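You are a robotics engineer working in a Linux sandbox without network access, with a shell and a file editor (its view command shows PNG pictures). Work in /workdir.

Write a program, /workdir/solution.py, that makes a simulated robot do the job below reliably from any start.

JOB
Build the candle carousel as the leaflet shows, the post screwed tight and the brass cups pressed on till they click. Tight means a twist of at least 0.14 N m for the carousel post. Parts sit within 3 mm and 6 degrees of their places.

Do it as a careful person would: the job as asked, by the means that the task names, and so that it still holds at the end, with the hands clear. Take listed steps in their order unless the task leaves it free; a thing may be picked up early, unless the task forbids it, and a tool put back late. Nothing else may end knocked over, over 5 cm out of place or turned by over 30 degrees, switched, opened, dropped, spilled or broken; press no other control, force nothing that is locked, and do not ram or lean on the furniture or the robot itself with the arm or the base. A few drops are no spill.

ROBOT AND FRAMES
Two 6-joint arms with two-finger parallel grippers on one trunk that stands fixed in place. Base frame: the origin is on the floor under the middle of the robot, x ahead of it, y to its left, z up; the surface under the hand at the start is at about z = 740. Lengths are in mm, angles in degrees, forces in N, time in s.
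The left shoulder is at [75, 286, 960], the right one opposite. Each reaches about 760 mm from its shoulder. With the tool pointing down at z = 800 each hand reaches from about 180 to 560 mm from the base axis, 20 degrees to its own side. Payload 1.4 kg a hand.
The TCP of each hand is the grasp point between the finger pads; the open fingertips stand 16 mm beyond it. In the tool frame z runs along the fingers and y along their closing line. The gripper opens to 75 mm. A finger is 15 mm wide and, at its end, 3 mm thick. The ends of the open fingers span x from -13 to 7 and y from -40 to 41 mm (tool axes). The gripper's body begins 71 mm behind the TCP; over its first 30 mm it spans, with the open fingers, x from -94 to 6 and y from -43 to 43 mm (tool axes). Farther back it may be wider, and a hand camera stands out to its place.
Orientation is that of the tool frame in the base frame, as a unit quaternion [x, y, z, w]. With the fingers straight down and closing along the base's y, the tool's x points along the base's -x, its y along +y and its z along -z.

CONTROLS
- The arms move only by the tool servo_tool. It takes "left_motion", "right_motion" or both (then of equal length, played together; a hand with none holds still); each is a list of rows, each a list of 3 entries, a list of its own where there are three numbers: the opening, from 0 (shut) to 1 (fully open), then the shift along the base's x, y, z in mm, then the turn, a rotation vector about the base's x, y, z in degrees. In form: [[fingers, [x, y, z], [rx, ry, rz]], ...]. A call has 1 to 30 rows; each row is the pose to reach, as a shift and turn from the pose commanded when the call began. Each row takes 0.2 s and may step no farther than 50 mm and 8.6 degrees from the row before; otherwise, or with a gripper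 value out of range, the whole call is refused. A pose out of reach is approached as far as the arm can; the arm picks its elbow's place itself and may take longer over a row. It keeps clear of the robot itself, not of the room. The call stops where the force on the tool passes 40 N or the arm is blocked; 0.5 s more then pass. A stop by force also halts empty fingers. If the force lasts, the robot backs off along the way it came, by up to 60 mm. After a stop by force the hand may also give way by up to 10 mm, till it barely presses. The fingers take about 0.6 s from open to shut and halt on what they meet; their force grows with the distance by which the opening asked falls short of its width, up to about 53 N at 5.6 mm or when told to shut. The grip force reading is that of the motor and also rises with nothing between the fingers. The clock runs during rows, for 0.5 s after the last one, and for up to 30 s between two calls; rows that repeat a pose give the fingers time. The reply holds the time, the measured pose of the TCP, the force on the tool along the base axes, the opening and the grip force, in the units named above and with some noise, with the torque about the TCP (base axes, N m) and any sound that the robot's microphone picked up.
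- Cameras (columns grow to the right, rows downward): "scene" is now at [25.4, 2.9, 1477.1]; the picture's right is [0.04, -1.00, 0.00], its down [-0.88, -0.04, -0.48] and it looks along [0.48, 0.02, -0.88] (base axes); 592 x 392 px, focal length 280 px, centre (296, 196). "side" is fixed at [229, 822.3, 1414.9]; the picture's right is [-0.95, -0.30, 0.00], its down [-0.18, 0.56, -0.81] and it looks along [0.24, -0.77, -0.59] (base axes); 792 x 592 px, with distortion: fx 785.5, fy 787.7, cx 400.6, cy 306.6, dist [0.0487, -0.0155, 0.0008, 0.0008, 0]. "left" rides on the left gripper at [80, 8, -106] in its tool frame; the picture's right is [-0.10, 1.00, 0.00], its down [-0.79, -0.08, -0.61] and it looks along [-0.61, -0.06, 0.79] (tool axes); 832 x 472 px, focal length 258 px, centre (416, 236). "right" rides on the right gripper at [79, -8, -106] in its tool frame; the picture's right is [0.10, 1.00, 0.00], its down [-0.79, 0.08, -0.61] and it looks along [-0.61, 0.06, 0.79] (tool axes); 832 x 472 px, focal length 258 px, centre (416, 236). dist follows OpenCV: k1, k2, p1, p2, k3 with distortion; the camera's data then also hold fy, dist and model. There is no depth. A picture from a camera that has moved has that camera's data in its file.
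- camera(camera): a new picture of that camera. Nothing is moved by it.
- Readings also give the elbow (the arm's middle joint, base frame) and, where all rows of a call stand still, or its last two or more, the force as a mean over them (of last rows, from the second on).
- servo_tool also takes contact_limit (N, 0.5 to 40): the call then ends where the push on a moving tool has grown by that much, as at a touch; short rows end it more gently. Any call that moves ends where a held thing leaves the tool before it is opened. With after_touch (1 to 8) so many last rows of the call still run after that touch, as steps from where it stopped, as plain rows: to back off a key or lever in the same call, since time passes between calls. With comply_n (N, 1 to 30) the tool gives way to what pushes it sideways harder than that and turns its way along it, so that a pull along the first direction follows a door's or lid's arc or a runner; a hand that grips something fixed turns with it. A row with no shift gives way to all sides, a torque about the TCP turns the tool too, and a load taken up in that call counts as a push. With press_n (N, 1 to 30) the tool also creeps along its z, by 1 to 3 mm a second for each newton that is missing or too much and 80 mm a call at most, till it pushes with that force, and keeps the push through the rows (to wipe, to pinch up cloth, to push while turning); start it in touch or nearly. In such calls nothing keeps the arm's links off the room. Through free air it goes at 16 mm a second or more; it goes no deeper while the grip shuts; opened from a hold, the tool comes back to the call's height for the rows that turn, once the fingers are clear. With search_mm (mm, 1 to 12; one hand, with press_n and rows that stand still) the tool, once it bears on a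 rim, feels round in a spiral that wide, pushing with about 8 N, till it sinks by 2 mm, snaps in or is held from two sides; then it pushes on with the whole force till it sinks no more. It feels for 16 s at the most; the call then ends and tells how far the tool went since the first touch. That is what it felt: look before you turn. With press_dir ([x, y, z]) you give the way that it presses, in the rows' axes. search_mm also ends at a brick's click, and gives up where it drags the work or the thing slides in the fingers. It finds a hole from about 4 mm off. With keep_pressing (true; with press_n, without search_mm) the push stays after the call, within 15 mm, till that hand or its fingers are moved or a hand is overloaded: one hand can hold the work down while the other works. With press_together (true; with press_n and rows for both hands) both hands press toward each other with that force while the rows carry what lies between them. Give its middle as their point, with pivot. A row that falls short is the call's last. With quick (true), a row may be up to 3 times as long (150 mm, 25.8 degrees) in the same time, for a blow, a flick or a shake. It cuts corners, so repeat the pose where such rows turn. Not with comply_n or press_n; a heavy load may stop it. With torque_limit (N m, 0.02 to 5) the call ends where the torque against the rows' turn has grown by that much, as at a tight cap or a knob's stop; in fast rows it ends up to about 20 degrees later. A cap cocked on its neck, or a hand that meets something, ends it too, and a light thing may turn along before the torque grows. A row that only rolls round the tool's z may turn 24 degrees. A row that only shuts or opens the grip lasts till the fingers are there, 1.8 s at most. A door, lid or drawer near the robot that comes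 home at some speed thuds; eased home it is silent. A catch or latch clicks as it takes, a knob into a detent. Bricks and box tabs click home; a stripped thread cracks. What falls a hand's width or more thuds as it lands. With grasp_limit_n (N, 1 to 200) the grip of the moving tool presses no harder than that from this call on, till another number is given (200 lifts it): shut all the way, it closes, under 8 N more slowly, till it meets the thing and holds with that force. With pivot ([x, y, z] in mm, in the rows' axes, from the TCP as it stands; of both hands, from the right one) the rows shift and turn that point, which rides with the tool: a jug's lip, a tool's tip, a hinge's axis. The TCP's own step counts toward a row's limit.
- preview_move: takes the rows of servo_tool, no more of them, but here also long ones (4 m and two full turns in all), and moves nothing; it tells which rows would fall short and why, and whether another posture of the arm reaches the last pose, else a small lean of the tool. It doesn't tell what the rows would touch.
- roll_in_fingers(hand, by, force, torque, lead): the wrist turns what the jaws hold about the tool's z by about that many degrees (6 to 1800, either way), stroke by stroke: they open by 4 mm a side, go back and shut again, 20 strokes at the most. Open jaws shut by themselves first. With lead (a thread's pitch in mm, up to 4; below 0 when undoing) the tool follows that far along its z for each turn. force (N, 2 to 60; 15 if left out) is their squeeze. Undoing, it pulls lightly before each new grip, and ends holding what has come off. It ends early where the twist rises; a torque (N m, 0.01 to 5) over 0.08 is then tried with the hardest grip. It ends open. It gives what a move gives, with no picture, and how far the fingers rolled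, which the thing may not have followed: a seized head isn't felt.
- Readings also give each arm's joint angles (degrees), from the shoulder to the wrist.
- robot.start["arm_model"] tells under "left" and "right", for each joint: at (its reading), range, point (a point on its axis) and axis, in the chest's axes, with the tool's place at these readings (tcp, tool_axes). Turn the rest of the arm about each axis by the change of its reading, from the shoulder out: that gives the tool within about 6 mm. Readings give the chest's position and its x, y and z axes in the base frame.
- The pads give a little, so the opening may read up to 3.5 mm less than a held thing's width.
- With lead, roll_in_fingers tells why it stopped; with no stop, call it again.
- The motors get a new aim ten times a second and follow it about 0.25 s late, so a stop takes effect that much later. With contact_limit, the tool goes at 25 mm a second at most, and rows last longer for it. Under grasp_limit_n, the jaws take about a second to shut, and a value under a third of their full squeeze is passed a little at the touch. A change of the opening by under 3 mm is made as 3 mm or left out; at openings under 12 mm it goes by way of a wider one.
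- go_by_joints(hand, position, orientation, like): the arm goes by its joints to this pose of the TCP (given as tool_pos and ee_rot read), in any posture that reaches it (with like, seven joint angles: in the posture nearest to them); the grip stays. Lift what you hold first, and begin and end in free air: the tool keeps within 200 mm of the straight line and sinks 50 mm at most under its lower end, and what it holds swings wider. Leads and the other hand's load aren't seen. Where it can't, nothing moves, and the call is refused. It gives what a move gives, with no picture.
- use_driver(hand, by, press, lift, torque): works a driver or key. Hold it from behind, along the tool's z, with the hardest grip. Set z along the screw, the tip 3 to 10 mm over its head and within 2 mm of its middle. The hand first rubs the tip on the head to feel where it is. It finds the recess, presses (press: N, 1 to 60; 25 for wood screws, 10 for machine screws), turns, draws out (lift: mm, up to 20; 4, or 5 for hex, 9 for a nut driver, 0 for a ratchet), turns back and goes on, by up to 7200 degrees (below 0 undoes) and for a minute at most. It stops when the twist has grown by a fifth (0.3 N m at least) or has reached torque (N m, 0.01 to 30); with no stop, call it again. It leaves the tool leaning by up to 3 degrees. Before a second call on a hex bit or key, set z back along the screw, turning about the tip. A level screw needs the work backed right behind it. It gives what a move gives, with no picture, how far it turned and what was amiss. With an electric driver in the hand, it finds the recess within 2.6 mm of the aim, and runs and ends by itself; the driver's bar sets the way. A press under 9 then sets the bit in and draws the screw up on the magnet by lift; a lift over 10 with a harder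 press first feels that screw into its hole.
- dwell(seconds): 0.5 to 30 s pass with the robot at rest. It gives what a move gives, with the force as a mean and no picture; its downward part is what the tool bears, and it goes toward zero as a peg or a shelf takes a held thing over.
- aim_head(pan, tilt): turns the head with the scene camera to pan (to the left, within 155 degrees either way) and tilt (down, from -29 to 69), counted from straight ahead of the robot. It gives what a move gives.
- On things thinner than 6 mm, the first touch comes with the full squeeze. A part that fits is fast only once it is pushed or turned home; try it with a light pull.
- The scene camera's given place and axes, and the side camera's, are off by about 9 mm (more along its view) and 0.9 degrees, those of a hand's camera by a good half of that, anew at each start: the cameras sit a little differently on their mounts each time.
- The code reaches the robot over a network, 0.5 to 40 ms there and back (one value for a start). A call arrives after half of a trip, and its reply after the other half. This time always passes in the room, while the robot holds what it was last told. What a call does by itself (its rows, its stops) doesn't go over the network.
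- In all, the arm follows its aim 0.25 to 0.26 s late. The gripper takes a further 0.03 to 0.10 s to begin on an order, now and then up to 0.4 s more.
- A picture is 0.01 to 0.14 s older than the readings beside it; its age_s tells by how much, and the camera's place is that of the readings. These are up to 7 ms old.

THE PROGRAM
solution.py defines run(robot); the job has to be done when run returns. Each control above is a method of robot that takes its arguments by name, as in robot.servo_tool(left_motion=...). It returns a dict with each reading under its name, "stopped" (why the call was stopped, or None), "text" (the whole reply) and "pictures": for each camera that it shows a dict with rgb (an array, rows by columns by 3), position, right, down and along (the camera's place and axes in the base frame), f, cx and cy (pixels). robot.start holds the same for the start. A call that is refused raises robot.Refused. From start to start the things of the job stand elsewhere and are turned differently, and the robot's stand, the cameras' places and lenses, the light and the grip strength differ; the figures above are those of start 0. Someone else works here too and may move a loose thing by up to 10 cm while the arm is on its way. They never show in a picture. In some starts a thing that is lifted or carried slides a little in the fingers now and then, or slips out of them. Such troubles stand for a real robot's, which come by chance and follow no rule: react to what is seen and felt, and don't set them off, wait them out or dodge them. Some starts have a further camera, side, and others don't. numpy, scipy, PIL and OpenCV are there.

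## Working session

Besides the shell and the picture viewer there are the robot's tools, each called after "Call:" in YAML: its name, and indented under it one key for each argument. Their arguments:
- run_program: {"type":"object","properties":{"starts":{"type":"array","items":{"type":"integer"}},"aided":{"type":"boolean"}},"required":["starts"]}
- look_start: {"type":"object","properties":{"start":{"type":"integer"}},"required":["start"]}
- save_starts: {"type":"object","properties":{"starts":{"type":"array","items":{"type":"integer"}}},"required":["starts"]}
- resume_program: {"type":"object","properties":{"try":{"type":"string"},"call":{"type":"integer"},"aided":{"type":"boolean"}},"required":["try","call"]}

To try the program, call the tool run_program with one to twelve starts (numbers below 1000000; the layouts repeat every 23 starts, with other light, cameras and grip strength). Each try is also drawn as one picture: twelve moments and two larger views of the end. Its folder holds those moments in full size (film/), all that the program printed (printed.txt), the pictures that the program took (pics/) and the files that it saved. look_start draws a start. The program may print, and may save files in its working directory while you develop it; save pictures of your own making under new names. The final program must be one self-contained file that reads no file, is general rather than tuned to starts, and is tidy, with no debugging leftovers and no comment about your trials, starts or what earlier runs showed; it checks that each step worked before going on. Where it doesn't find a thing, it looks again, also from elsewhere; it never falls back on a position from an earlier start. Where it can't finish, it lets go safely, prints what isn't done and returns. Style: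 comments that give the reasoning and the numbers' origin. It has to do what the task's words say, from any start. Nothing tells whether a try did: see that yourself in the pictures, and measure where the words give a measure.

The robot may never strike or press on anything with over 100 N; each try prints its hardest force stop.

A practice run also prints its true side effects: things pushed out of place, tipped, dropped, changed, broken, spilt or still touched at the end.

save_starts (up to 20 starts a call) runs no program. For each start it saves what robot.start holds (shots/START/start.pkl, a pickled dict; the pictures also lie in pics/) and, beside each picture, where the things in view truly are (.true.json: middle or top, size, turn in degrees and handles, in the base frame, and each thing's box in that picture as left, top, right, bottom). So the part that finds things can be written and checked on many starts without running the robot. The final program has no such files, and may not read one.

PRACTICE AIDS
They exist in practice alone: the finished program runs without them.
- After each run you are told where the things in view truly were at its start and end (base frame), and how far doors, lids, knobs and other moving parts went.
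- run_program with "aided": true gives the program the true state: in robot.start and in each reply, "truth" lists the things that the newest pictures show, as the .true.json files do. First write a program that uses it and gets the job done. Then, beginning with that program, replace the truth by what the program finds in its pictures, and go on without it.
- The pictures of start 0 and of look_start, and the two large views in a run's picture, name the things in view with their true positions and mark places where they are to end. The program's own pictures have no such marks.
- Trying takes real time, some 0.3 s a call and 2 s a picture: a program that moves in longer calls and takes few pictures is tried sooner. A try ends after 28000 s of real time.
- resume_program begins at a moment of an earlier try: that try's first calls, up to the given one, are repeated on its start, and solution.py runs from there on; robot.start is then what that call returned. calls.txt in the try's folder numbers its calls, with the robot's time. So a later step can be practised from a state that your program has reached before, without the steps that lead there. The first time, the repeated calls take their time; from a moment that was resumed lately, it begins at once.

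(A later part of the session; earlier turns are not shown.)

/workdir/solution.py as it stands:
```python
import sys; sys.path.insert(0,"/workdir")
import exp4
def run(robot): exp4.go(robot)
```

```bash
cd /workdir; cp stub.py solution.py; ls; wc -l src/*.py; cat stub.py dev.py build.py ed.py; cat only.txt; ls resume.txt
```

```text
__pycache__
build.py
col.py
dev.py
ed.py
exp1.py
exp2.py
exp3.py
exp4.py
f3.py
f4.py
f5.py
f6.py
f7.py
fing.py
fit0.py
fit1.py
fit2.py
geo.py
geo1.py
geo2.py
geo3.py
geo4.py
geo5.py
geo6.py
hy.py
hy2.py
jl.py
k1.py
k2.py
kin0.py
lg.py
main.py
mon.txt
o1.txt
o2.txt
off.py
only.txt
pf.py
pics
rec.py
resume.txt
rp.py
runs
see.py
shots
solution.py
src
start0
stub.py
t.py
t2.py
t3.py
trk.py
truth.py
v
vw.py
  103 src/a_frames.py
  144 src/b_shapes.py
  252 src/c_vision.py
  246 src/d_arm.py
  107 src/e_calibrate.py
  132 src/f_parts.py
  126 src/g_world.py
  187 src/h_plan.py
  198 src/i_bench.py
  197 src/j_handle.py
  150 src/k_job.py
 1842 total
import sys; sys.path.insert(0,'/workdir')
import dev
def run(robot): dev.go(robot)
"development only: recording, checkpoints, overlays"
import pickle,os,sys,time,numpy as np,cv2,main
np.set_printoptions(precision=1,suppress=True,linewidth=190)
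class Rec:
    def __init__(s,robot,n=0): s.r=robot; s.start=robot.start; s.Refused=robot.Refused; s.n=n; s.log=[]; s.shots=[]; s.marks={}
    def __getattr__(s,name):
        if name.startswith('_'): raise AttributeError(name)
        def call(**k):
            r=getattr(s.r,name)(**k); s.n+=1; s.log.append((s.n,name,k,{a:b for a,b in r.items() if a!='pictures'})); return r
        return call
R=None
def install(robot,n=0):
    global R; R=Rec(robot,n); look=main.Arm.look; init=main.Fit.__init__
    def look2(a):
        s=look(a); s.rec=dict(n=R.n,arm=a.name,eye=s.eye,tool=s.tool,width=s.width,f=s.f,centre=s.centre,fits=[],tag=sys._getframe(1).f_code.co_name); R.shots.append(s.rec); return s
    def init2(f,shots,shape,prior,*a,**k):
        init(f,shots,shape,prior,*a,**k)
        if len(shots)==1 and hasattr(shots[0],'rec') and shots[0].rec['tag']!='pictures':
            name=[n for n,v in vars(main).items() if isinstance(v,main.Shape) and v.pieces is getattr(shape,'first',shape).pieces and v.mouths is getattr(shape,'first',shape).mouths]; shots[0].rec['fits'].append(dict(shape=name[0] if name else '?',pose=f.pose,prior=prior,share=f.share,count=f.count,doubt=f.doubt))
    main.Arm.look=look2; main.Fit.__init__=init2; return R
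class P(pickle.Pickler):
    def persistent_id(s,o):
        if isinstance(o,Rec): return ('robot',)
        if isinstance(o,main.Kind): return ('kind',o.name)
        if isinstance(o,main.Shape): return ('shape',[n for n,v in vars(main).items() if v is o][0])
        if isinstance(o,main.Shot): return ('none',)
class U(pickle.Unpickler):
    def persistent_load(s,p): return R if p[0]=='robot' else main.KINDS[p[1]] if p[0]=='kind' else getattr(main,p[1]) if p[0]=='shape' else None
def mark(job,label=''):
    for a in job.arms: a.reply={k:v for k,v in a.reply.items() if k!='pictures'}
    with open(f'ck_{R.n}.pkl','wb') as f: P(f).dump(job)
    R.marks[R.n]=label
def load(path):
    return U(open(path,'rb')).load()
def save(): pickle.dump(dict(log=R.log,shots=R.shots,marks=R.marks),open('dev.pkl','wb'))
def begin(robot,cls):
    "a fresh job, or the checkpoint named in /workdir/resume.txt if this is a resumed try"
    if robot.start.get('clock',0)>0 or 'left_tool_pos' not in robot.start:
        d,n=open('/workdir/resume.txt').read().split(); install(robot,int(n)); job=load(f'/workdir/runs/{d}/ck_{n}.pkl'); job.__class__=cls; [(setattr(p.seat,'hides',-1),setattr(p.seat,'depth',8.5)) for p in job.built('post')]; return job,True
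    return cls(install(robot)),False
def trace(*a):
    with open('trace.txt','a') as f: print(*a,file=f)
class J(main.Builder):
  def observe(s,leg,wide=False):
    m=super().observe(leg,wide); s.tr.append('%.1f,%.1f,%.1f'%tuple(m[:3])); return m
  def next_kind(s):
    n=super().next_kind()
    if os.path.exists('/workdir/only.txt'):
      held=[a.load.kind.name for a in s.arms if a.load]; n=next(iter(held+[k for k in open('/workdir/only.txt').read().split() if len(s.built(k))<main.KINDS[k].count]),None)
    return n
  def press(s,leg,*a):
    n=R.n; r=super().press(leg,*a); s.tr.append('P%d%s%s'%(R.n-n,'' if r else '!',np.int32(leg.arm.force) if leg.part.kind.name=='cup' else '')); return r
  def check(s,shot,part):
    f=super().check(shot,part); s.tr.append('chk %s %.2f'%(main.gap(f.pose,part.pose)[2:5],f.share))
  def step(s):
    mark(s); s.tr=[]; s.t0=time.time(); n=R.n
    try: super().step()
    except main.Trouble as t: s.tr.append('TROUBLE %s'%t); raise
    finally: trace(n,*s.tr)
  def carry(s,leg):
    s.tr+=[leg.part.kind.name,leg.arm.name[0],leg.choice%len(main.GRASPS[leg.part.kind.name]),'%s%.1f %.0fs'%('=' if leg.seat else '>',leg.cost,time.time()-s.t0)]; super().carry(leg)
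  def screw(s,post):
    b=s.base; super().screw(post); s.tr+=['screw',main.gap(s.base,b)[[0,1,5]]]
  def take_stock(s,shots):
    super().take_stock(shots); trace(R.n,'stock',s.base[:2,3],*['%s%d'%(n[:2],len(s.loose(n))) for n in main.KINDS],[(p.kind.name,round(main.tilt(p.pose))) for p in s.parts if p.kind.round and main.tilt(p.pose)>10])
def go(robot,until=None):
    import traceback
    job,resumed=begin(robot,J)
    try:
        if not resumed: job.first_look()
        job.build(); mark(job); print('built',[len(job.built(k)) for k in main.KINDS])
    except Exception: print(traceback.format_exc()[-700:])
    finally: save()
import glob,sys
src=''.join(open(f).read() for f in sorted(glob.glob('/workdir/src/*.py')))
open('/workdir/main.py','w').write(src)
"development only: small editing helpers"
def sub(f,a,b):
    f='/workdir/src/'+f; s=open(f).read(); assert s.count(a)==1,(f,a,s.count(a)); open(f,'w').write(s.replace(a,b))
def between(f,a,b,new):
    f='/workdir/src/'+f; s=open(f).read(); assert s.count(a)==1,(f,a,s.count(a)); i=s.index(a); j=s.index(b,i+1) if b else len(s); open(f,'w').write(s[:i]+new+s[j:])
post tree cup candle hub
resume.txt
```

```bash
cd /workdir; cat src/a_frames.py src/b_shapes.py
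```

```text
"""Builds the candle carousel in the leaflet's order: post, trees, cups, candles, hub, vanes.

The motors' readings miss the true hand by degrees, so everything rests on the hand cameras:
the arms are first calibrated on the carousel's base, every part is found by fitting its shape
to pictures, and each part is steered onto its seat with both of them in one picture.
Lengths are in mm, angles in degrees, and a pose is a 4 x 4 matrix.
"""
import copy
import itertools
from functools import cached_property

import cv2
import numpy as np
from scipy import ndimage
from scipy.optimize import least_squares
from scipy.spatial import ConvexHull, cKDTree
from scipy.spatial.transform import Rotation


class Trouble(Exception):
    """One attempt at a step went wrong; the caller may look again and retry."""


# ---------------------------------------------------------------------------------------------
# Poses
# ---------------------------------------------------------------------------------------------

X, Y, Z = np.eye(3)
TABLE = 740.0


def norm(v):
    return np.linalg.norm(v, axis=-1)


def unit(v):
    return v / np.maximum(norm(v), 1e-9)[..., None]


def wrap(angle, period=360.0):
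    return (angle + period / 2) % period - period / 2


def ramp(x, zero, one):
    return np.clip((x - zero) / (one - zero), 0, 1)


def shift(v):
    pose = np.eye(4)
    pose[:3, 3] = v
    return pose


def turn(rotvec, about=(0, 0, 0)):
    pose = np.eye(4)
    pose[:3, :3] = cv2.Rodrigues(np.radians(np.asarray(rotvec, float)))[0]
    pose[:3, 3] = about - pose[:3, :3] @ about
    return pose


def twist(step, about):
    """A turn by step[3:] about a point, then a shift by step[:3]."""
    return shift(step[:3]) @ turn(step[3:], about)


def inv(pose):
    return np.linalg.inv(pose)


def apply(pose, points):
    return np.asarray(points, float) @ pose[:3, :3].T + pose[:3, 3]


def rotvec(pose):
    return Rotation.from_matrix(pose[..., :3, :3]).as_rotvec(degrees=True)


def gap(to, start, point=(0, 0, 0)):
    """The twist from one pose to another, about a point given in the body's own frame."""
    return np.r_[apply(to, point) - apply(start, point), rotvec(to @ inv(start))]


def heading(v):
    return np.degrees(np.arctan2(v[1], v[0]))


def angle_between(a, b):
    return np.degrees(np.arctan2(norm(np.cross(a, b)), np.dot(a, b)))


def tilt(pose):
    return angle_between(pose[:3, 2], Z)


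def swing(a, b):
    """The shortest rotation vector that takes direction a to direction b."""
    return unit(np.cross(a, b)) * angle_between(a, b)


def tool_pose(position, yaw=0.0, pitch=0.0, roll=0.0):
    """Fingers down, the camera looking along yaw; pitch leans the fingertips that way."""
    return (shift(position) @ turn(yaw * Z) @ turn(roll * X) @ turn(-pitch * Y)
            @ np.diag([-1.0, 1, -1, 1]))


# ---------------------------------------------------------------------------------------------
# Shapes. All sizes were measured in close pictures. A round part's origin is the middle of its
# underside, with z along its axis.
# ---------------------------------------------------------------------------------------------

def circle(radius, height, count=32, centre=(0, 0)):
    a = np.radians(np.arange(count) * 360 / count)
    return np.c_[centre[0] + radius * np.cos(a), centre[1] + radius * np.sin(a),
                 np.full(count, float(height))]


def lathe(*profile, count=32, centre=(0, 0)):
    """A convex turned piece, from (radius, height) pairs."""
    return np.vstack([circle(r, z, count, centre) for r, z in profile])


def box(xs, ys, zs):
    return np.array(list(itertools.product(xs, ys, zs)), float)


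def polar(radius, angle):
    return radius * np.array([np.cos(np.radians(angle)), np.sin(np.radians(angle))])


class Shape:
    """A union of convex pieces in one colour, perhaps with dark holes that open upwards."""

    def __init__(self, colour, pieces, mouths=None):
        self.colour, self.pieces, self.mouths = colour, pieces, mouths
        self.corners = np.vstack(pieces)
        self.middle = (self.corners.min(0) + self.corners.max(0)) / 2
        self.hidden_below = -np.inf

    def sunk(self, depth):
        """The same shape with its foot that deep in a hole, where no camera sees it."""
        shape = copy.copy(self)
        shape.hidden_below = self.corners[:, 2].min() + depth
        return shape

    @cached_property
    def planes(self):
        return [np.unique(ConvexHull(piece).equations.round(4), axis=0) for piece in self.pieces]

    def distance(self, points):
        """From each point to the shape (a little short near corners); negative inside."""
        return np.min([(points @ p[:, :3].T + p[:, 3]).max(1) for p in self.planes], axis=0)

    def scatter(self, nearest, farthest, count):
        """Evenly spread points whose distance from the shape lies in a range."""
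        points = np.random.default_rng(0).uniform(self.corners.min(0) - farthest,
                                                  self.corners.max(0) + farthest, (40000, 3))
        distance = self.distance(points)
        points = points[(distance > nearest) & (distance < farthest)]
        chosen, apart = [], np.full(len(points), np.inf)
        for _ in range(count):
            chosen.append(points[apart.argmax()])
            apart = np.minimum(apart, norm(points - chosen[-1]))
        return np.array(chosen)

    @cached_property
    def core(self):
        return self.scatter(-99, -0.8, 60)

    @cached_property
    def halo(self):
        return self.scatter(4, 8, 80)

    @cached_property
    def skin(self):
        """Points about 4 mm apart on the surface, for checking clearance."""
        area = sum(ConvexHull(piece).area for piece in self.pieces)
        return self.scatter(-1.5, 0.3, min(int(area / 16), 2500))


class Group:
    """Shapes that move as one body: the first in its own frame, the others at poses on it."""

    def __init__(self, shape, others):
        self.middle, self.first, self.others = shape.middle, shape, others


def round_mouths(radius, height, centres, count=24):
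    return (np.vstack([circle(radius, height, count, c) for c in centres]),
            np.vstack([circle(1, 0, count) for _ in centres]))


def slot_mouths(x0, x1, y, height, poses):
    t, one = np.linspace(0.15, 0.85, 5), np.ones(5)
    points = np.vstack([np.c_[x0 + (x1 - x0) * t, s * y * one, height * one] for s in (-1, 1)]
                       + [np.c_[x * one, y * (2 * t - 1), height * one] for x in (x0, x1)])
    outward = np.repeat([-Y, Y, -X, X], 5, axis=0)
    return (np.vstack([apply(pose, points) for pose in poses]),
            np.vstack([outward @ pose[:3, :3].T for pose in poses]))


def bevelled(xs, ys, zs, bevel=0.6):
    inner = [np.add(span, (bevel, -bevel)) for span in (xs, ys, zs)]
    return np.vstack([box(xs, *inner[1:]), box(inner[0], ys, inner[2]), box(*inner[:2], zs)])


def fingers(width):
    """Both fingers in the tool frame. A station is z, near x, far x and thickness."""
    stations = [(16, 6.5, -3.9, 2.8), (12, 5.6, -7.9, 3.4), (0, 6.8, -18.2, 5.4),
                (-12, 6.8, -25.4, 7.8), (-30, 6.8, -33.3, 15.4), (-55, 6.8, -52, 25.8)]
    pieces = []
    for side in (-1, 1):
        rings = [np.array([[near, 0, z], [far, 0, z], [near, t, z], [far, min(t, 3 + t / 5), z]])
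                 * [1, side, 1] + side * width / 2 * Y for z, near, far, t in stations]
        pieces += [np.vstack(rings[a:b]) for a, b in ((0, 3), (2, 4), (3, 5), (4, 6))]
    return Shape("dark", pieces)


def gripper(width):
    """All of the hand that its own camera sees: fingers, their sliders and the body."""
    slider = width / 2 + 28
    return Shape("dark", fingers(width).pieces + [box((-70, 8), (-slider, slider), (-72, -55)),
                                                  box((-94, 10), (-50, 50), (-125, -62))])


HOLES = [polar(54, 45 + 90 * k) for k in range(4)]
PINS = [polar(78, 90 * k) for k in range(4)]
BASE = Shape("brown", [lathe((98, 0), (100, 2.2), (100, 17), (97, 20), count=96)],
             round_mouths(8.4, 19, HOLES))
PIN = Shape("brass", [lathe((3.9, 0), (3.9, 4), (3.1, 6.1), count=16)])
POST = Shape("beech", [lathe((13, 0), (14, 1), (14, 31), (9, 39)), lathe((9, 39), (7.9, 113.5)),
                       lathe((7.9, 113.5), (10.9, 120.5), (10.9, 123.5))])
TREE = Shape("green", [lathe((7, 0), (8, 1), (8, 8.5)),
                       lathe((14.3, 8.5), (14.3, 15.7), (9.3, 25.7)),
                       lathe((11.7, 25.7), (11.7, 30.6), (5.9, 38.1)),
                       lathe((8.1, 38.1), (8.1, 39.6), (0.8, 54.2))])
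CUP = Shape("brass", [lathe((11.7, 0), (12.4, 0.7), (12.4, 2.6), (10.8, 9)),
                      lathe((10.8, 9), (9.6, 20.7)), lathe((9.6, 20.7), (12.7, 23.4), (12.7, 24.4))])
CANDLE = Shape("red", [lathe((6.3, 0), (7, 0.7), (7, 59.5), (2.6, 69.5))])
SLOTS = [turn(60 * k * Z) for k in range(6)]
HUB = Shape("red", [lathe((16, 0), (28, 5), (28, 30.3), (27.3, 31), count=64)],
            slot_mouths(14.8, 24.15, 3.15, 29.9, SLOTS))
# A vane's origin is where the tenon leaves the bar; x runs out to the blade, the tenon along -z.
VANE = Shape("birch", [
    bevelled((-5.5, 34.3), (-5, 5), (0, 12)),
    np.vstack([box((-4.5, 4.5), (-3, 3), (1, -12)), box((-3.5, 3.5), (-2, 2), (-13,))]),
    apply(shift(6 * Z) @ turn(30 * X), np.vstack([
        box((x,), (-half, half), (-1.2, 1.2)) for x, half in ((28, 7), (85.6, 19), (94.5, 12))]))])
```

```bash
cd /workdir; cat src/c_vision.py src/d_arm.py
```

```text
# ---------------------------------------------------------------------------------------------
# Pictures
# ---------------------------------------------------------------------------------------------

TABLE_RGB = np.float32([95, 122, 150])  # every picture is balanced so that the table has this


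def sample(image, uv):
    uv = np.asarray(uv, np.float32)
    return cv2.remap(image, uv[..., 0], uv[..., 1], cv2.INTER_LINEAR,
                     borderMode=cv2.BORDER_REPLICATE)


class Shot:
    """A hand camera's picture, with the true pose of the camera as far as it is known."""

    def __init__(self, picture, eye):
        self.raw, self.eye = picture["rgb"], eye
        self.f = picture["f"]
        self.centre = np.array([picture["cx"], picture["cy"]]) - 0.5
        self.hidden = np.zeros(self.raw.shape[:2], np.float32)  # 1 where the gripper is
        self.maps = {}

    @cached_property
    def rgb(self):
        rgb = self.raw.astype(np.float32)
        some = rgb[::4, ::4].reshape(-1, 3)
        blue = some[(some[:, 2] > 1.35 * some[:, 0]) & (some[:, 2] > 1.1 * some[:, 1])
                    & (some[:, 2] > 80)]
        return rgb * (TABLE_RGB / np.median(blue, axis=0)) if len(blue) > 300 else rgb

    @cached_property
    def logs(self):
        """log(R/G), log(G/B), which shade hardly changes, and the log of the brightness."""
        r, g, b = cv2.split(np.log(cv2.GaussianBlur(self.rgb, (0, 0), 0.6) + 4))
        return r - g, g - b, np.maximum(np.maximum(r, g), b) - np.float32(np.log(154))

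    def colour(self, name):
        """How well each pixel has a material's colour, from 0 to 1."""
        if name not in self.maps:
            self.maps[name] = COLOURS[name](*self.logs).astype(np.float32)
        return self.maps[name]

    def project(self, points):
        p = (np.asarray(points, float) - self.eye[:3, 3]) @ self.eye[:3, :3]
        return p[..., :2] / np.maximum(p[..., 2:], 1.0) * self.f + self.centre

    def sees(self, uv):
        rows, columns = self.hidden.shape
        inside = (uv > 3).all(-1) & (uv[..., 0] < columns - 4) & (uv[..., 1] < rows - 4)
        return inside & (sample(self.hidden, uv[None])[0] < 0.5)

    def flat(self, image, height, origin, size, cell):
        """The picture laid onto a level plane; the result's rows run along x."""
        grid = np.array([[0, cell, origin[0]], [cell, 0, origin[1]], [0, 0, height], [0, 0, 1]])
        lens = np.array([[self.f, 0, self.centre[0]], [0, self.f, self.centre[1]], [0, 0, 1]])
        to_picture = lens @ inv(self.eye)[:3] @ grid
        flat = cv2.warpPerspective(image, to_picture, (size[1], size[0]),
                                   flags=cv2.INTER_LINEAR | cv2.WARP_INVERSE_MAP)
        depth = (to_picture[2, 0] * np.arange(size[1]) + to_picture[2, 2]
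                 + to_picture[2, 1] * np.arange(size[0])[:, None])
        flat[depth < 20] = 0
        return flat

    def hulls(self, shape, pose):
        return [cv2.convexHull(self.project(apply(pose, piece)).astype(np.float32))[:, 0]
                for piece in shape.pieces]

    def mask(self, shape, pose, grow=0):
        mask = np.zeros(self.hidden.shape, np.uint8)
        for hull in self.hulls(shape, pose):
            cv2.fillConvexPoly(mask, np.int32(np.clip(hull, -3000, 3000) * 8), 1, shift=3)
        return cv2.dilate(mask, np.ones((2 * grow + 1,) * 2, np.uint8)) if grow else mask


def hue(u, v):
    return np.degrees(np.arctan2(u, v))


# u = log(R/G), v = log(G/B), w = log brightness, as Shot.logs gives them. Typical (u, v), read
# off balanced pictures: table (-.25, -.21), base (.37, .28), post (.27, .40), vane (.11, .30),
# brass (.2, 1), red (1, 0), tree (-.6, .4), fingers and paper (0, 0).
COLOURS = {
    "table": lambda u, v, w: ramp(-u - v, 0.1, 0.3) * ramp(-v, 0.0, 0.1),
    "green": lambda u, v, w: ramp(np.minimum(-u, v + 0.1), 0.08, 0.25),
    "red": lambda u, v, w: ramp(u - 1.2 * np.maximum(v, 0), 0.28, 0.5),
    "brown": lambda u, v, w: (ramp(u + v, 0.1, 0.35) * ramp(hue(u, v), 36, 44)
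                              * ramp(hue(u, v), 85, 72)),
    "beech": lambda u, v, w: (ramp(u + v, 0.3, 0.48) * ramp(hue(u, v), 45, 39)
                              * ramp(hue(u, v), 20, 27) * ramp(v, 0.85, 0.65)),
    "birch": lambda u, v, w: (ramp(u + v, 0.12, 0.24) * ramp(hue(u, v), 38, 30)
                              * ramp(hue(u, v), -10, 5) * ramp(v, 0.7, 0.55)),
    "brass": lambda u, v, w: ramp(v - 0.8 * np.abs(u) + 0.18 * ramp(w, -0.5, -0.7), 0.25, 0.45),
    "dark": lambda u, v, w: ramp(w, -0.35, -0.7) * ramp(np.hypot(u, v), 0.26, 0.14),
    "shade": lambda u, v, w: -1.6 * w,
    # The hub's glow reddens a vane, so any warm colour counts half when its edge is sought.
    "birch edge": lambda u, v, w: (COLOURS["birch"](u, v, w) + ramp(u + v, 0.12, 0.24)
                                   * ramp(hue(u, v), 68, 58) * ramp(hue(u, v), -10, 5)) / 2,
}


def silhouette(shot, shape, pose, spacing=2.5):
    """Points on the outline of a union of convex pieces, and its outward normals there."""
    rings = []
    for piece in shape.pieces:
        uv = shot.project(apply(pose, piece))
        order = cv2.convexHull(uv.astype(np.float32), returnPoints=False)[:, 0]
        corners = uv[order]
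        sides = np.roll(corners, -1, axis=0) - corners
        rings.append((piece[order], corners, unit(sides[:, ::-1] * [1, -1]), norm(sides)))
    points, normals = [], []
    for own, (piece, corners, outward, lengths) in enumerate(rings):
        ends = np.r_[0, np.cumsum(lengths)]
        along = np.arange(0.3, ends[-1], max(spacing, ends[-1] / 200))
        k = np.searchsorted(ends, along) - 1
        share = ((along - ends[k]) / lengths[k])[:, None]
        on = piece[k] * (1 - share) + np.roll(piece, -1, axis=0)[k] * share
        beside = shot.project(apply(pose, on)) + 0.8 * outward[k]
        free = np.ones(len(k), bool)
        for other, (_, corners2, outward2, _) in enumerate(rings):
            if other != own:
                free &= (beside @ outward2.T - (corners2 * outward2).sum(1)).max(1) > 0
        points.append(on[free])
        normals.append(outward[k][free])
    return np.vstack(points), np.vstack(normals)


def mouth_edges(shot, shape, pose):
    """Points round the mouths of holes that face the camera, with normals out of the hole."""
    points, outward = shape.mouths
    world = apply(pose, points)
    facing = unit(shot.eye[:3, 3] - world) @ pose[:3, 2] > 0.25
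    along = shot.project(apply(pose, points + 0.1 * np.cross(Z, outward))) - shot.project(world)
    return points[facing], unit(along[:, ::-1] * [-1, 1])[facing]


def seek(shot, uv, normals, colour, reach):
    """Along each normal, the place where a colour ends: offsets in pixels, and weights.

    The colour map only picks the edge. Its exact place is where the picture itself changes
    fastest, which does not depend on thresholds.
    """
    steps = np.arange(-reach - 3, reach + 3.1, 0.5)
    lines = uv[:, None] + steps[:, None] * normals[:, None]
    beside = 0.8 * normals[:, None, ::-1] * [1, -1]
    rgb, amount = (sum(sample(image, lines + k * beside) for k in (-1, 0, 1)) / 3
                   for image in (shot.rgb, shot.colour(colour)))
    change = norm(ndimage.gaussian_filter1d(rgb, 1.3, axis=1, order=1)) * 2
    fall = ndimage.correlate1d(amount, np.array([1, 1, 1, 1, .5, 0, -.5, -1, -1, -1, -1]) / 4.5,
                               axis=1)
    peak = (change >= np.roll(change, 1, 1)) & (change > np.roll(change, -1, 1))
    merit = (np.clip(fall, 0, 1) * change / (change + 12) * peak * (np.abs(steps) <= reach)
             * np.exp(-0.5 * (steps / reach) ** 2))
    k, rows = np.clip(merit.argmax(1), 1, len(steps) - 2), np.arange(len(uv))
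    before, at, after = change[rows, k - 1], change[rows, k], change[rows, k + 1]
    offset = steps[k] + 0.25 * (before - after) / np.minimum(before - 2 * at + after, -1e-6)
    weight = ramp(fall[rows, k], 0.1, 0.4) * ramp(at, 2.5, 10) * (merit[rows, k] > 0)
    return np.where(weight > 0, offset, 0), weight


def find_edges(shot, shape, pose, reach, covered=None):
    """A shape's edges in a picture: (points on the shape, normals, pixels found, weights)."""
    if isinstance(shape, Group):
        covered = np.zeros(shot.hidden.shape, np.uint8) if covered is None else covered.copy()
        found = []
        for member, at in sorted(shape.others, key=lambda other: norm(
                apply(pose @ other[1], other[0].middle) - shot.eye[:3, 3])):
            points, *rest = find_edges(shot, member, pose @ at, reach, covered)
            found.append((apply(at, points), *rest))
            covered |= shot.mask(member, pose @ at, 1)
        found.append(find_edges(shot, shape.first, pose, reach, covered))
        return [np.concatenate(column) for column in zip(*found)]
    sets = [(*silhouette(shot, shape, pose), shape.colour.replace("birch", "birch edge"))]
    if shape.mouths is not None:
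        sets.append((*mouth_edges(shot, shape, pose), "shade"))
    found = [(np.zeros((0, 3)), np.zeros((0, 2)), np.zeros((0, 2)), np.zeros(0))]
    for points, normals, colour in sets:
        if not len(points):
            continue
        uv = shot.project(apply(pose, points))
        seen = shot.sees(uv) & (points[:, 2] > shape.hidden_below)
        if covered is not None:
            seen &= sample(covered, uv[None])[0] == 0
        if seen.any():
            offset, weight = seek(shot, uv[seen], normals[seen], colour, reach)
            found.append((points[seen], normals[seen],
                          uv[seen] + offset[:, None] * normals[seen], weight))
    return [np.concatenate(column) for column in zip(*found)]


def edge_equations(shot, pose, edges, about):
    """How far the edges miss (pixels), and how a twist of the shape about a point changes it."""
    points, normals, pixels, _ = edges
    world = apply(pose, points)
    p = (world - shot.eye[:3, 3]) @ shot.eye[:3, :3]
    slope = np.c_[normals, -(normals * p[:, :2]).sum(1) / p[:, 2]] * shot.f / p[:, 2:]
    slope = slope @ shot.eye[:3, :3].T
    miss = ((shot.project(world) - pixels) * normals).sum(1)
    return miss, np.c_[slope, np.radians(np.cross(world - about, slope))]


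EDGE_NOISE = 0.7  # pixels; twice the scatter of one point, since neighbours err alike


class Fit:
    """A shape's pose in one or more pictures, found by pulling its edges onto theirs.

    `spread` tells how far the pose may be from `prior` (one sigma: three shifts of the shape's
    middle and three turns, along `axes`). `share` is the part of the edges in view that lie
    where they should, which tells whether the thing is there at all.
    """

    def __init__(self, shots, shape, prior, spread, reaches=(8, 5, 3, 2, 2), start=None,
                 axes=np.eye(3), covered=None):
        stiffness = np.kron(np.eye(2), axes[:3, :3]) / np.asarray(spread, float)
        stiffness = stiffness @ stiffness.T
        covered = covered or [None] * len(shots)
        pose = prior if start is None else start
        for reach in reaches:
            self.edges = [find_edges(s, shape, pose, reach, c) for s, c in zip(shots, covered)]
            strength = np.concatenate([e[3] for e in self.edges])
            for width in (reach / 2, reach / 3, reach / 4):
                about = apply(pose, shape.middle)
                miss, slope = map(np.concatenate, zip(*(
                    edge_equations(s, pose, e, about) for s, e in zip(shots, self.edges))))
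                weight = strength / (1 + (miss / width) ** 2) ** 2 / EDGE_NOISE ** 2
                self.information = slope.T * weight @ slope
                step = np.linalg.solve(
                    self.information + stiffness,
                    stiffness @ gap(prior, pose, shape.middle) - slope.T @ (weight * miss))
                pose = twist(step, about) @ pose
        self.pose = pose
        self.count = len(miss)
        self.share = ((np.abs(miss) < 1.1) & (strength > 0.2)).sum() / max(len(miss), 20)
        self.doubt = np.sqrt(np.diag(inv(self.information + stiffness)))


def best_turn(shots, shape, pose, period):
    """The pose turned about its own axis so that its holes lie on the darkest places."""
    points, outward = shape.mouths

    def darkness(turned):
        total = 0.0
        for shot in shots:
            inner, outer = (shot.project(apply(turned, points + k * outward)) for k in (-2.5, 3))
            contrast = np.diff(sample(shot.colour("shade"), np.array([outer, inner])), axis=0)[0]
            total += np.clip(contrast, -1, 1) @ (shot.sees(inner) & shot.sees(outer))
        return total

    return max((pose @ turn(a * Z) for a in np.arange(-period / 2, period / 2, 2)), key=darkness)


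# ---------------------------------------------------------------------------------------------
# Arms. Link lengths and joint ranges are those of robot.start["arm_model"]; a posture is the
# six joints that move. `side` is 1 for the left arm and -1 for the right.
# ---------------------------------------------------------------------------------------------

LINKS = np.array([[60, 0, 960], [20, 0, 0], [0, 0, 264.05], [245.05, 0, 60], [74, 0, 0],
                  [0, 0, 0]])
WRIST = np.array([-44.05, 0, -166.3])  # where the last two axes cross, in the tool frame
FLANGE = shift([166.3, 0, -44.05]) @ turn(90 * Y)
# The elbow is straight at 13.8. Under about 31 the hand drifts by centimetres that the readings
# don't show, so it is kept above that.
LOWEST = np.array([-148, -88, 32, -88, 2, -118.0])
HIGHEST = np.array([173, 118, 175, 88, 178, 118.0])
STIFFNESS = np.array([1.4, 1.4, 1.4, 0.175, 0.175, 0.175])  # N m per degree, from pushing
PLATFORM = np.array([160.0, 893.0])  # front edge (x) and top (z) of the slab that bears the arms


def joint_axes(side):
    return np.array([-side * Z, Y, Y, Y, side * Z, -side * X])


def link_poses(side, postures):
    """The poses of the six links and of the tool, for one posture or an array of them."""
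    angles = np.asarray(postures, float) - [0, 0, 90, 0, 90, 0]
    pose, poses = shift(300 * side * Y), []
    for k, axis in enumerate(joint_axes(side)):
        step = np.broadcast_to(shift(LINKS[k]), angles.shape[:-1] + (4, 4)).copy()
        cross, angle = np.cross(np.eye(3), axis), np.radians(angles[..., k, None, None])
        step[..., :3, :3] += np.sin(angle) * cross + (1 - np.cos(angle)) * (cross @ cross)
        pose = pose @ step
        poses.append(pose)
    return np.stack(poses + [pose @ FLANGE], axis=-3)


def forward(side, postures):
    return link_poses(side, postures)[..., 6, :, :]


def joint_room(postures):
    return np.minimum(postures - LOWEST, HIGHEST - postures).min(-1)


def inverse(side, poses):
    """The elbow-up posture for each tool pose, and the degrees left to the nearest joint stop."""
    upper, lower = LINKS[2, 2], norm(LINKS[3])
    bend = np.arctan2(LINKS[3, 2], LINKS[3, 0])
    wrist = poses[..., :3, :3] @ WRIST + poses[..., :3, 3] - LINKS[0] - 300 * side * Y
    bearing = np.arctan2(wrist[..., 1], wrist[..., 0])
    cos, sin = np.cos(bearing), np.sin(bearing)
    ahead = cos[..., None] * poses[..., 0, :3] + sin[..., None] * poses[..., 1, :3]
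    across = cos[..., None] * poses[..., 1, :3] - sin[..., None] * poses[..., 0, :3]
    dip = np.arctan2(-poses[..., 2, 2], ahead[..., 2])
    out = norm(wrist[..., :2]) - LINKS[1, 0] - LINKS[4, 0] * np.cos(dip)
    up = wrist[..., 2] + LINKS[4, 0] * np.sin(dip)
    elbow = np.arccos(np.clip((out**2 + up**2 - upper**2 - lower**2) / (2 * upper * lower), -1, 1))
    shoulder = np.arctan2(out, up) - np.arctan2(lower * np.sin(elbow), upper + lower * np.cos(elbow))
    postures = np.degrees(np.stack([
        -side * bearing, shoulder, elbow + bend, dip - shoulder - elbow - bend + np.pi / 2,
        np.pi / 2 + side * np.arcsin(np.clip(across[..., 2], -1, 1)),
        -side * np.arctan2(across[..., 0], across[..., 1])], axis=-1))
    return postures, joint_room(postures)


def gravity_torques(side, postures):
    """N m on each joint, from rough masses (kg) at the middles of the links."""
    links = link_poses(side, postures)
    at = links[..., :3, 3]
    masses = [(1.4, (at[..., 1, :] + at[..., 2, :]) / 2), (1.0, (at[..., 2, :] + at[..., 3, :]) / 2),
              (0.45, (at[..., 3, :] + at[..., 4, :]) / 2),
              (0.4, (links[..., 6, :, :] @ [-44, 0, -146, 1])[..., :3]),
              (0.75, (links[..., 6, :, :] @ [-36, 0, -91, 1])[..., :3])]
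    return np.stack([
        sum((np.cross(centre - at[..., k, :], -9.81e-3 * mass * Z)
             * (links[..., k, :3, :3] @ axis)).sum(-1) for mass, centre in masses[max(k - 1, 0):])
        for k, axis in enumerate(joint_axes(side))], axis=-1)


def densify(postures, step):
    return np.vstack([np.linspace(a, b, int(np.abs(b - a).max() / step) + 2)[:-1]
                      for a, b in zip(postures, postures[1:])] + [postures[-1]])


def straight(start, goal, point=(0, 0, 0)):
    """Poses along the way on which a point of the tool goes straight; the start is left out."""
    step = gap(goal, start, point)
    count = int(max(norm(step[:3]) / 10, norm(step[3:]) / 4)) + 1
    return np.array([twist(step * k / count, apply(start, point)) @ start
                     for k in range(1, count + 1)])


def camera_pose(picture):
    pose = shift(picture["position"])
    u, _, v = np.linalg.svd(np.c_[picture["right"], picture["down"], picture["along"]])
    pose[:3, :3] = u @ v
    return pose


class Arm:
    """One arm. Poses are true poses unless they are called readings or aims; postures are
    always as the motors count them."""

    # What separates the readings from the truth: six joint offsets, each joint's sag in degrees
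    # per N m, and a twist of the arm's foot. Means and sigmas, from calibrating a dozen arms.
    TYPICAL = np.array([0, 0.5, -0.5, 0, 0, 0, 0, 0.03, 0.03, 0.4, 0.6, 0, 0, 0, 0, 0, -1.2, 0])
    DOUBT = np.array([0.6, 1, 1, 2.5, 2.5, 2.5, 0.01, 0.03, 0.05, 0.25, 0.3, 0.01,
                      12, 6, 6, 0.3, 0.4, 0.01])

    def __init__(self, robot, name):
        self.robot, self.name = robot, name
        self.side = 1 if name == "left" else -1
        self.shoulder = LINKS[0] + 300 * self.side * Y
        self.errors = self.TYPICAL
        self.opening = 75.0
        self.load, self.load_width = None, 0.0  # the part in the fingers
        self.snaps = 0
        self.note(robot.start)
        self.aim = self.reading
        self.given_mount = inv(self.reading) @ camera_pose(robot.start["pictures"][name])
        self.mount, self.mounts = self.given_mount, []

    def note(self, reply):
        self.reply = reply
        self.reading = shift(reply[self.name + "_tool_pos"])
        self.reading[:3, :3] = Rotation.from_quat(reply[self.name + "_ee_rot"]).as_matrix()
        self.width = reply[self.name + "_gripper_width"]
        self.force = np.array(reply[self.name + "_contact_force"])
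        self.snaps += any(line.startswith("heard") and ("snap" in line or "click" in line)
                          for line in reply["text"].split("\n"))

    def joint_errors(self, postures):
        return self.errors[:6] + self.errors[6:12] * gravity_torques(self.side, postures)

    def links(self, postures):
        return (twist(self.errors[12:], self.shoulder)
                @ link_poses(self.side, postures + self.joint_errors(postures)))

    def tool(self, postures):
        return self.links(postures)[..., 6, :, :]

    def true(self, readings):
        return self.tool(inverse(self.side, readings)[0])

    def solve(self, poses):
        """Postures for tool poses, and the degrees that each leaves to the nearest joint stop."""
        joints = inverse(self.side, inv(twist(self.errors[12:], self.shoulder)) @ poses)[0]
        postures = joints - self.joint_errors(joints - self.errors[:6])
        return postures, joint_room(postures)

    @property
    def pose(self):
        return self.true(self.reading)

    @property
    def posture(self):
        return inverse(self.side, self.reading)[0]

    @property
    def lead(self):
        """How far each joint's aim is ahead of it."""
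        return inverse(self.side, self.aim)[0] - self.posture

    def look(self):
        picture = self.robot.camera(camera=self.name)["pictures"][self.name]
        if len(self.mounts) < 7:  # one rounded reading is 0.4 mm off, the median of seven isn't
            self.mounts.append(gap(inv(self.reading) @ camera_pose(picture), self.given_mount))
        self.reading = camera_pose(picture) @ inv(self.given_mount)
        shot = Shot(picture, np.eye(4))
        shot.arm, shot.reading, shot.width = self, self.reading, self.width
        return self.place(shot)

    def place(self, shot):
        """Gives one of this arm's pictures its pose and its blind area, by the calibration."""
        shot.tool = self.true(shot.reading)
        shot.eye = shot.tool @ self.mount
        shot.hidden = shot.mask(gripper(shot.width), shot.tool, 2).astype(np.float32)
        return shot

    def send(self, aims, **options):
        """Commands rows of poses as the motors read them; returns why it stopped, if it did."""
        for first in range(0, len(aims), 30):
            batch = aims[first:first + 30]
            rows = [[self.opening / 75, *gap(aim, self.aim).reshape(2, 3).tolist()]
                    for aim in batch]
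            self.note(self.robot.servo_tool(**{self.name + "_motion": rows}, **options))
            short = self.reply["stopped"] or "out of reach" in self.reply["text"]
            self.aim = self.reading if short else batch[-1]
            if self.load and self.width < self.load_width - 7:
                lost, self.load = self.load, None
                raise Trouble(f"a {lost.kind.name} slipped out of the {self.name} hand")
            if self.reply["stopped"]:
                return self.reply["stopped"]
        return None

    def follow(self, postures, pace=1.0, **options):
        """Goes through postures at that share of the top speed, easing in and out so that the
        soft joints don't swing on."""
        postures = np.clip(postures, LOWEST - [1, 1, 5, 1, 1, 1], HIGHEST + 1)
        fine = densify(np.vstack([inverse(self.side, self.aim)[0], postures]), 0.5)
        poses = forward(self.side, fine)
        length = np.r_[0, np.cumsum(np.maximum.reduce([
            norm(np.diff(poses[:, :3, 3], axis=0)) / 42,
            norm(rotvec(poses[1:] @ inv(poses[:-1]))) / 8,
            np.abs(np.diff(fine, axis=0))[:, :4].max(1) / 6]))]
        for count in itertools.count(1):
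            k = np.arange(1, count + 1)
            done = np.cumsum(np.minimum.reduce([np.full(count, pace), 0.35 * k, 0.2 * k[::-1]]))
            if done[-1] >= length[-1]:
                break
        return self.send(forward(self.side, np.column_stack([
            np.interp(done / done[-1] * length[-1], length, joint) for joint in fine.T])), **options)

    def move(self, goal, pace=0.4, **options):
        """Straight to a pose, which friction lets the hand miss by some mm."""
        return self.follow(self.solve(straight(self.pose, goal))[0], pace, **options)

    def lean(self, *offsets, rows=3, **options):
        """Shifts the aim through offsets from where it is now. In free air the hand follows to
        within a mm or two; against something fixed the arm is a spring of about 0.7 N/mm."""
        corners = np.vstack([np.zeros(3), *offsets]) @ self.pose[:3, :3] @ self.reading[:3, :3].T
        return self.send([shift(step) @ self.aim for a, b in zip(corners, corners[1:])
                          for step in np.linspace(a, b, rows + 1)[1:]], **options)

    def settle(self, goal, within, tries=3):
        """Moves the aim by what is missing till the hand is there."""
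        for _ in range(tries):
            miss = goal[:3, 3] - self.pose[:3, 3]
            if (np.abs(miss) < within).all() or self.lean(np.clip(0.8 * miss, -5, 5), rows=2):
                return

    def spring(self, force, point):
        """The leads with which the joints make a force at a point, and no other."""
        links = self.links(self.posture)[:6]
        axes = np.einsum("kij,kj->ki", links[:, :3, :3], joint_axes(self.side))
        return np.cross(axes, point - links[:, :3, 3]) @ force / 1000 / STIFFNESS

    def relax(self, lead):
        """Stops pushing: `lead` is what it was in free air."""
        self.follow([self.posture + lead], 0.3)

    def grip(self, opening, force=200):
        self.opening = opening
        if opening:
            self.load = None
        self.send([self.aim] * 2, grasp_limit_n=force)
```

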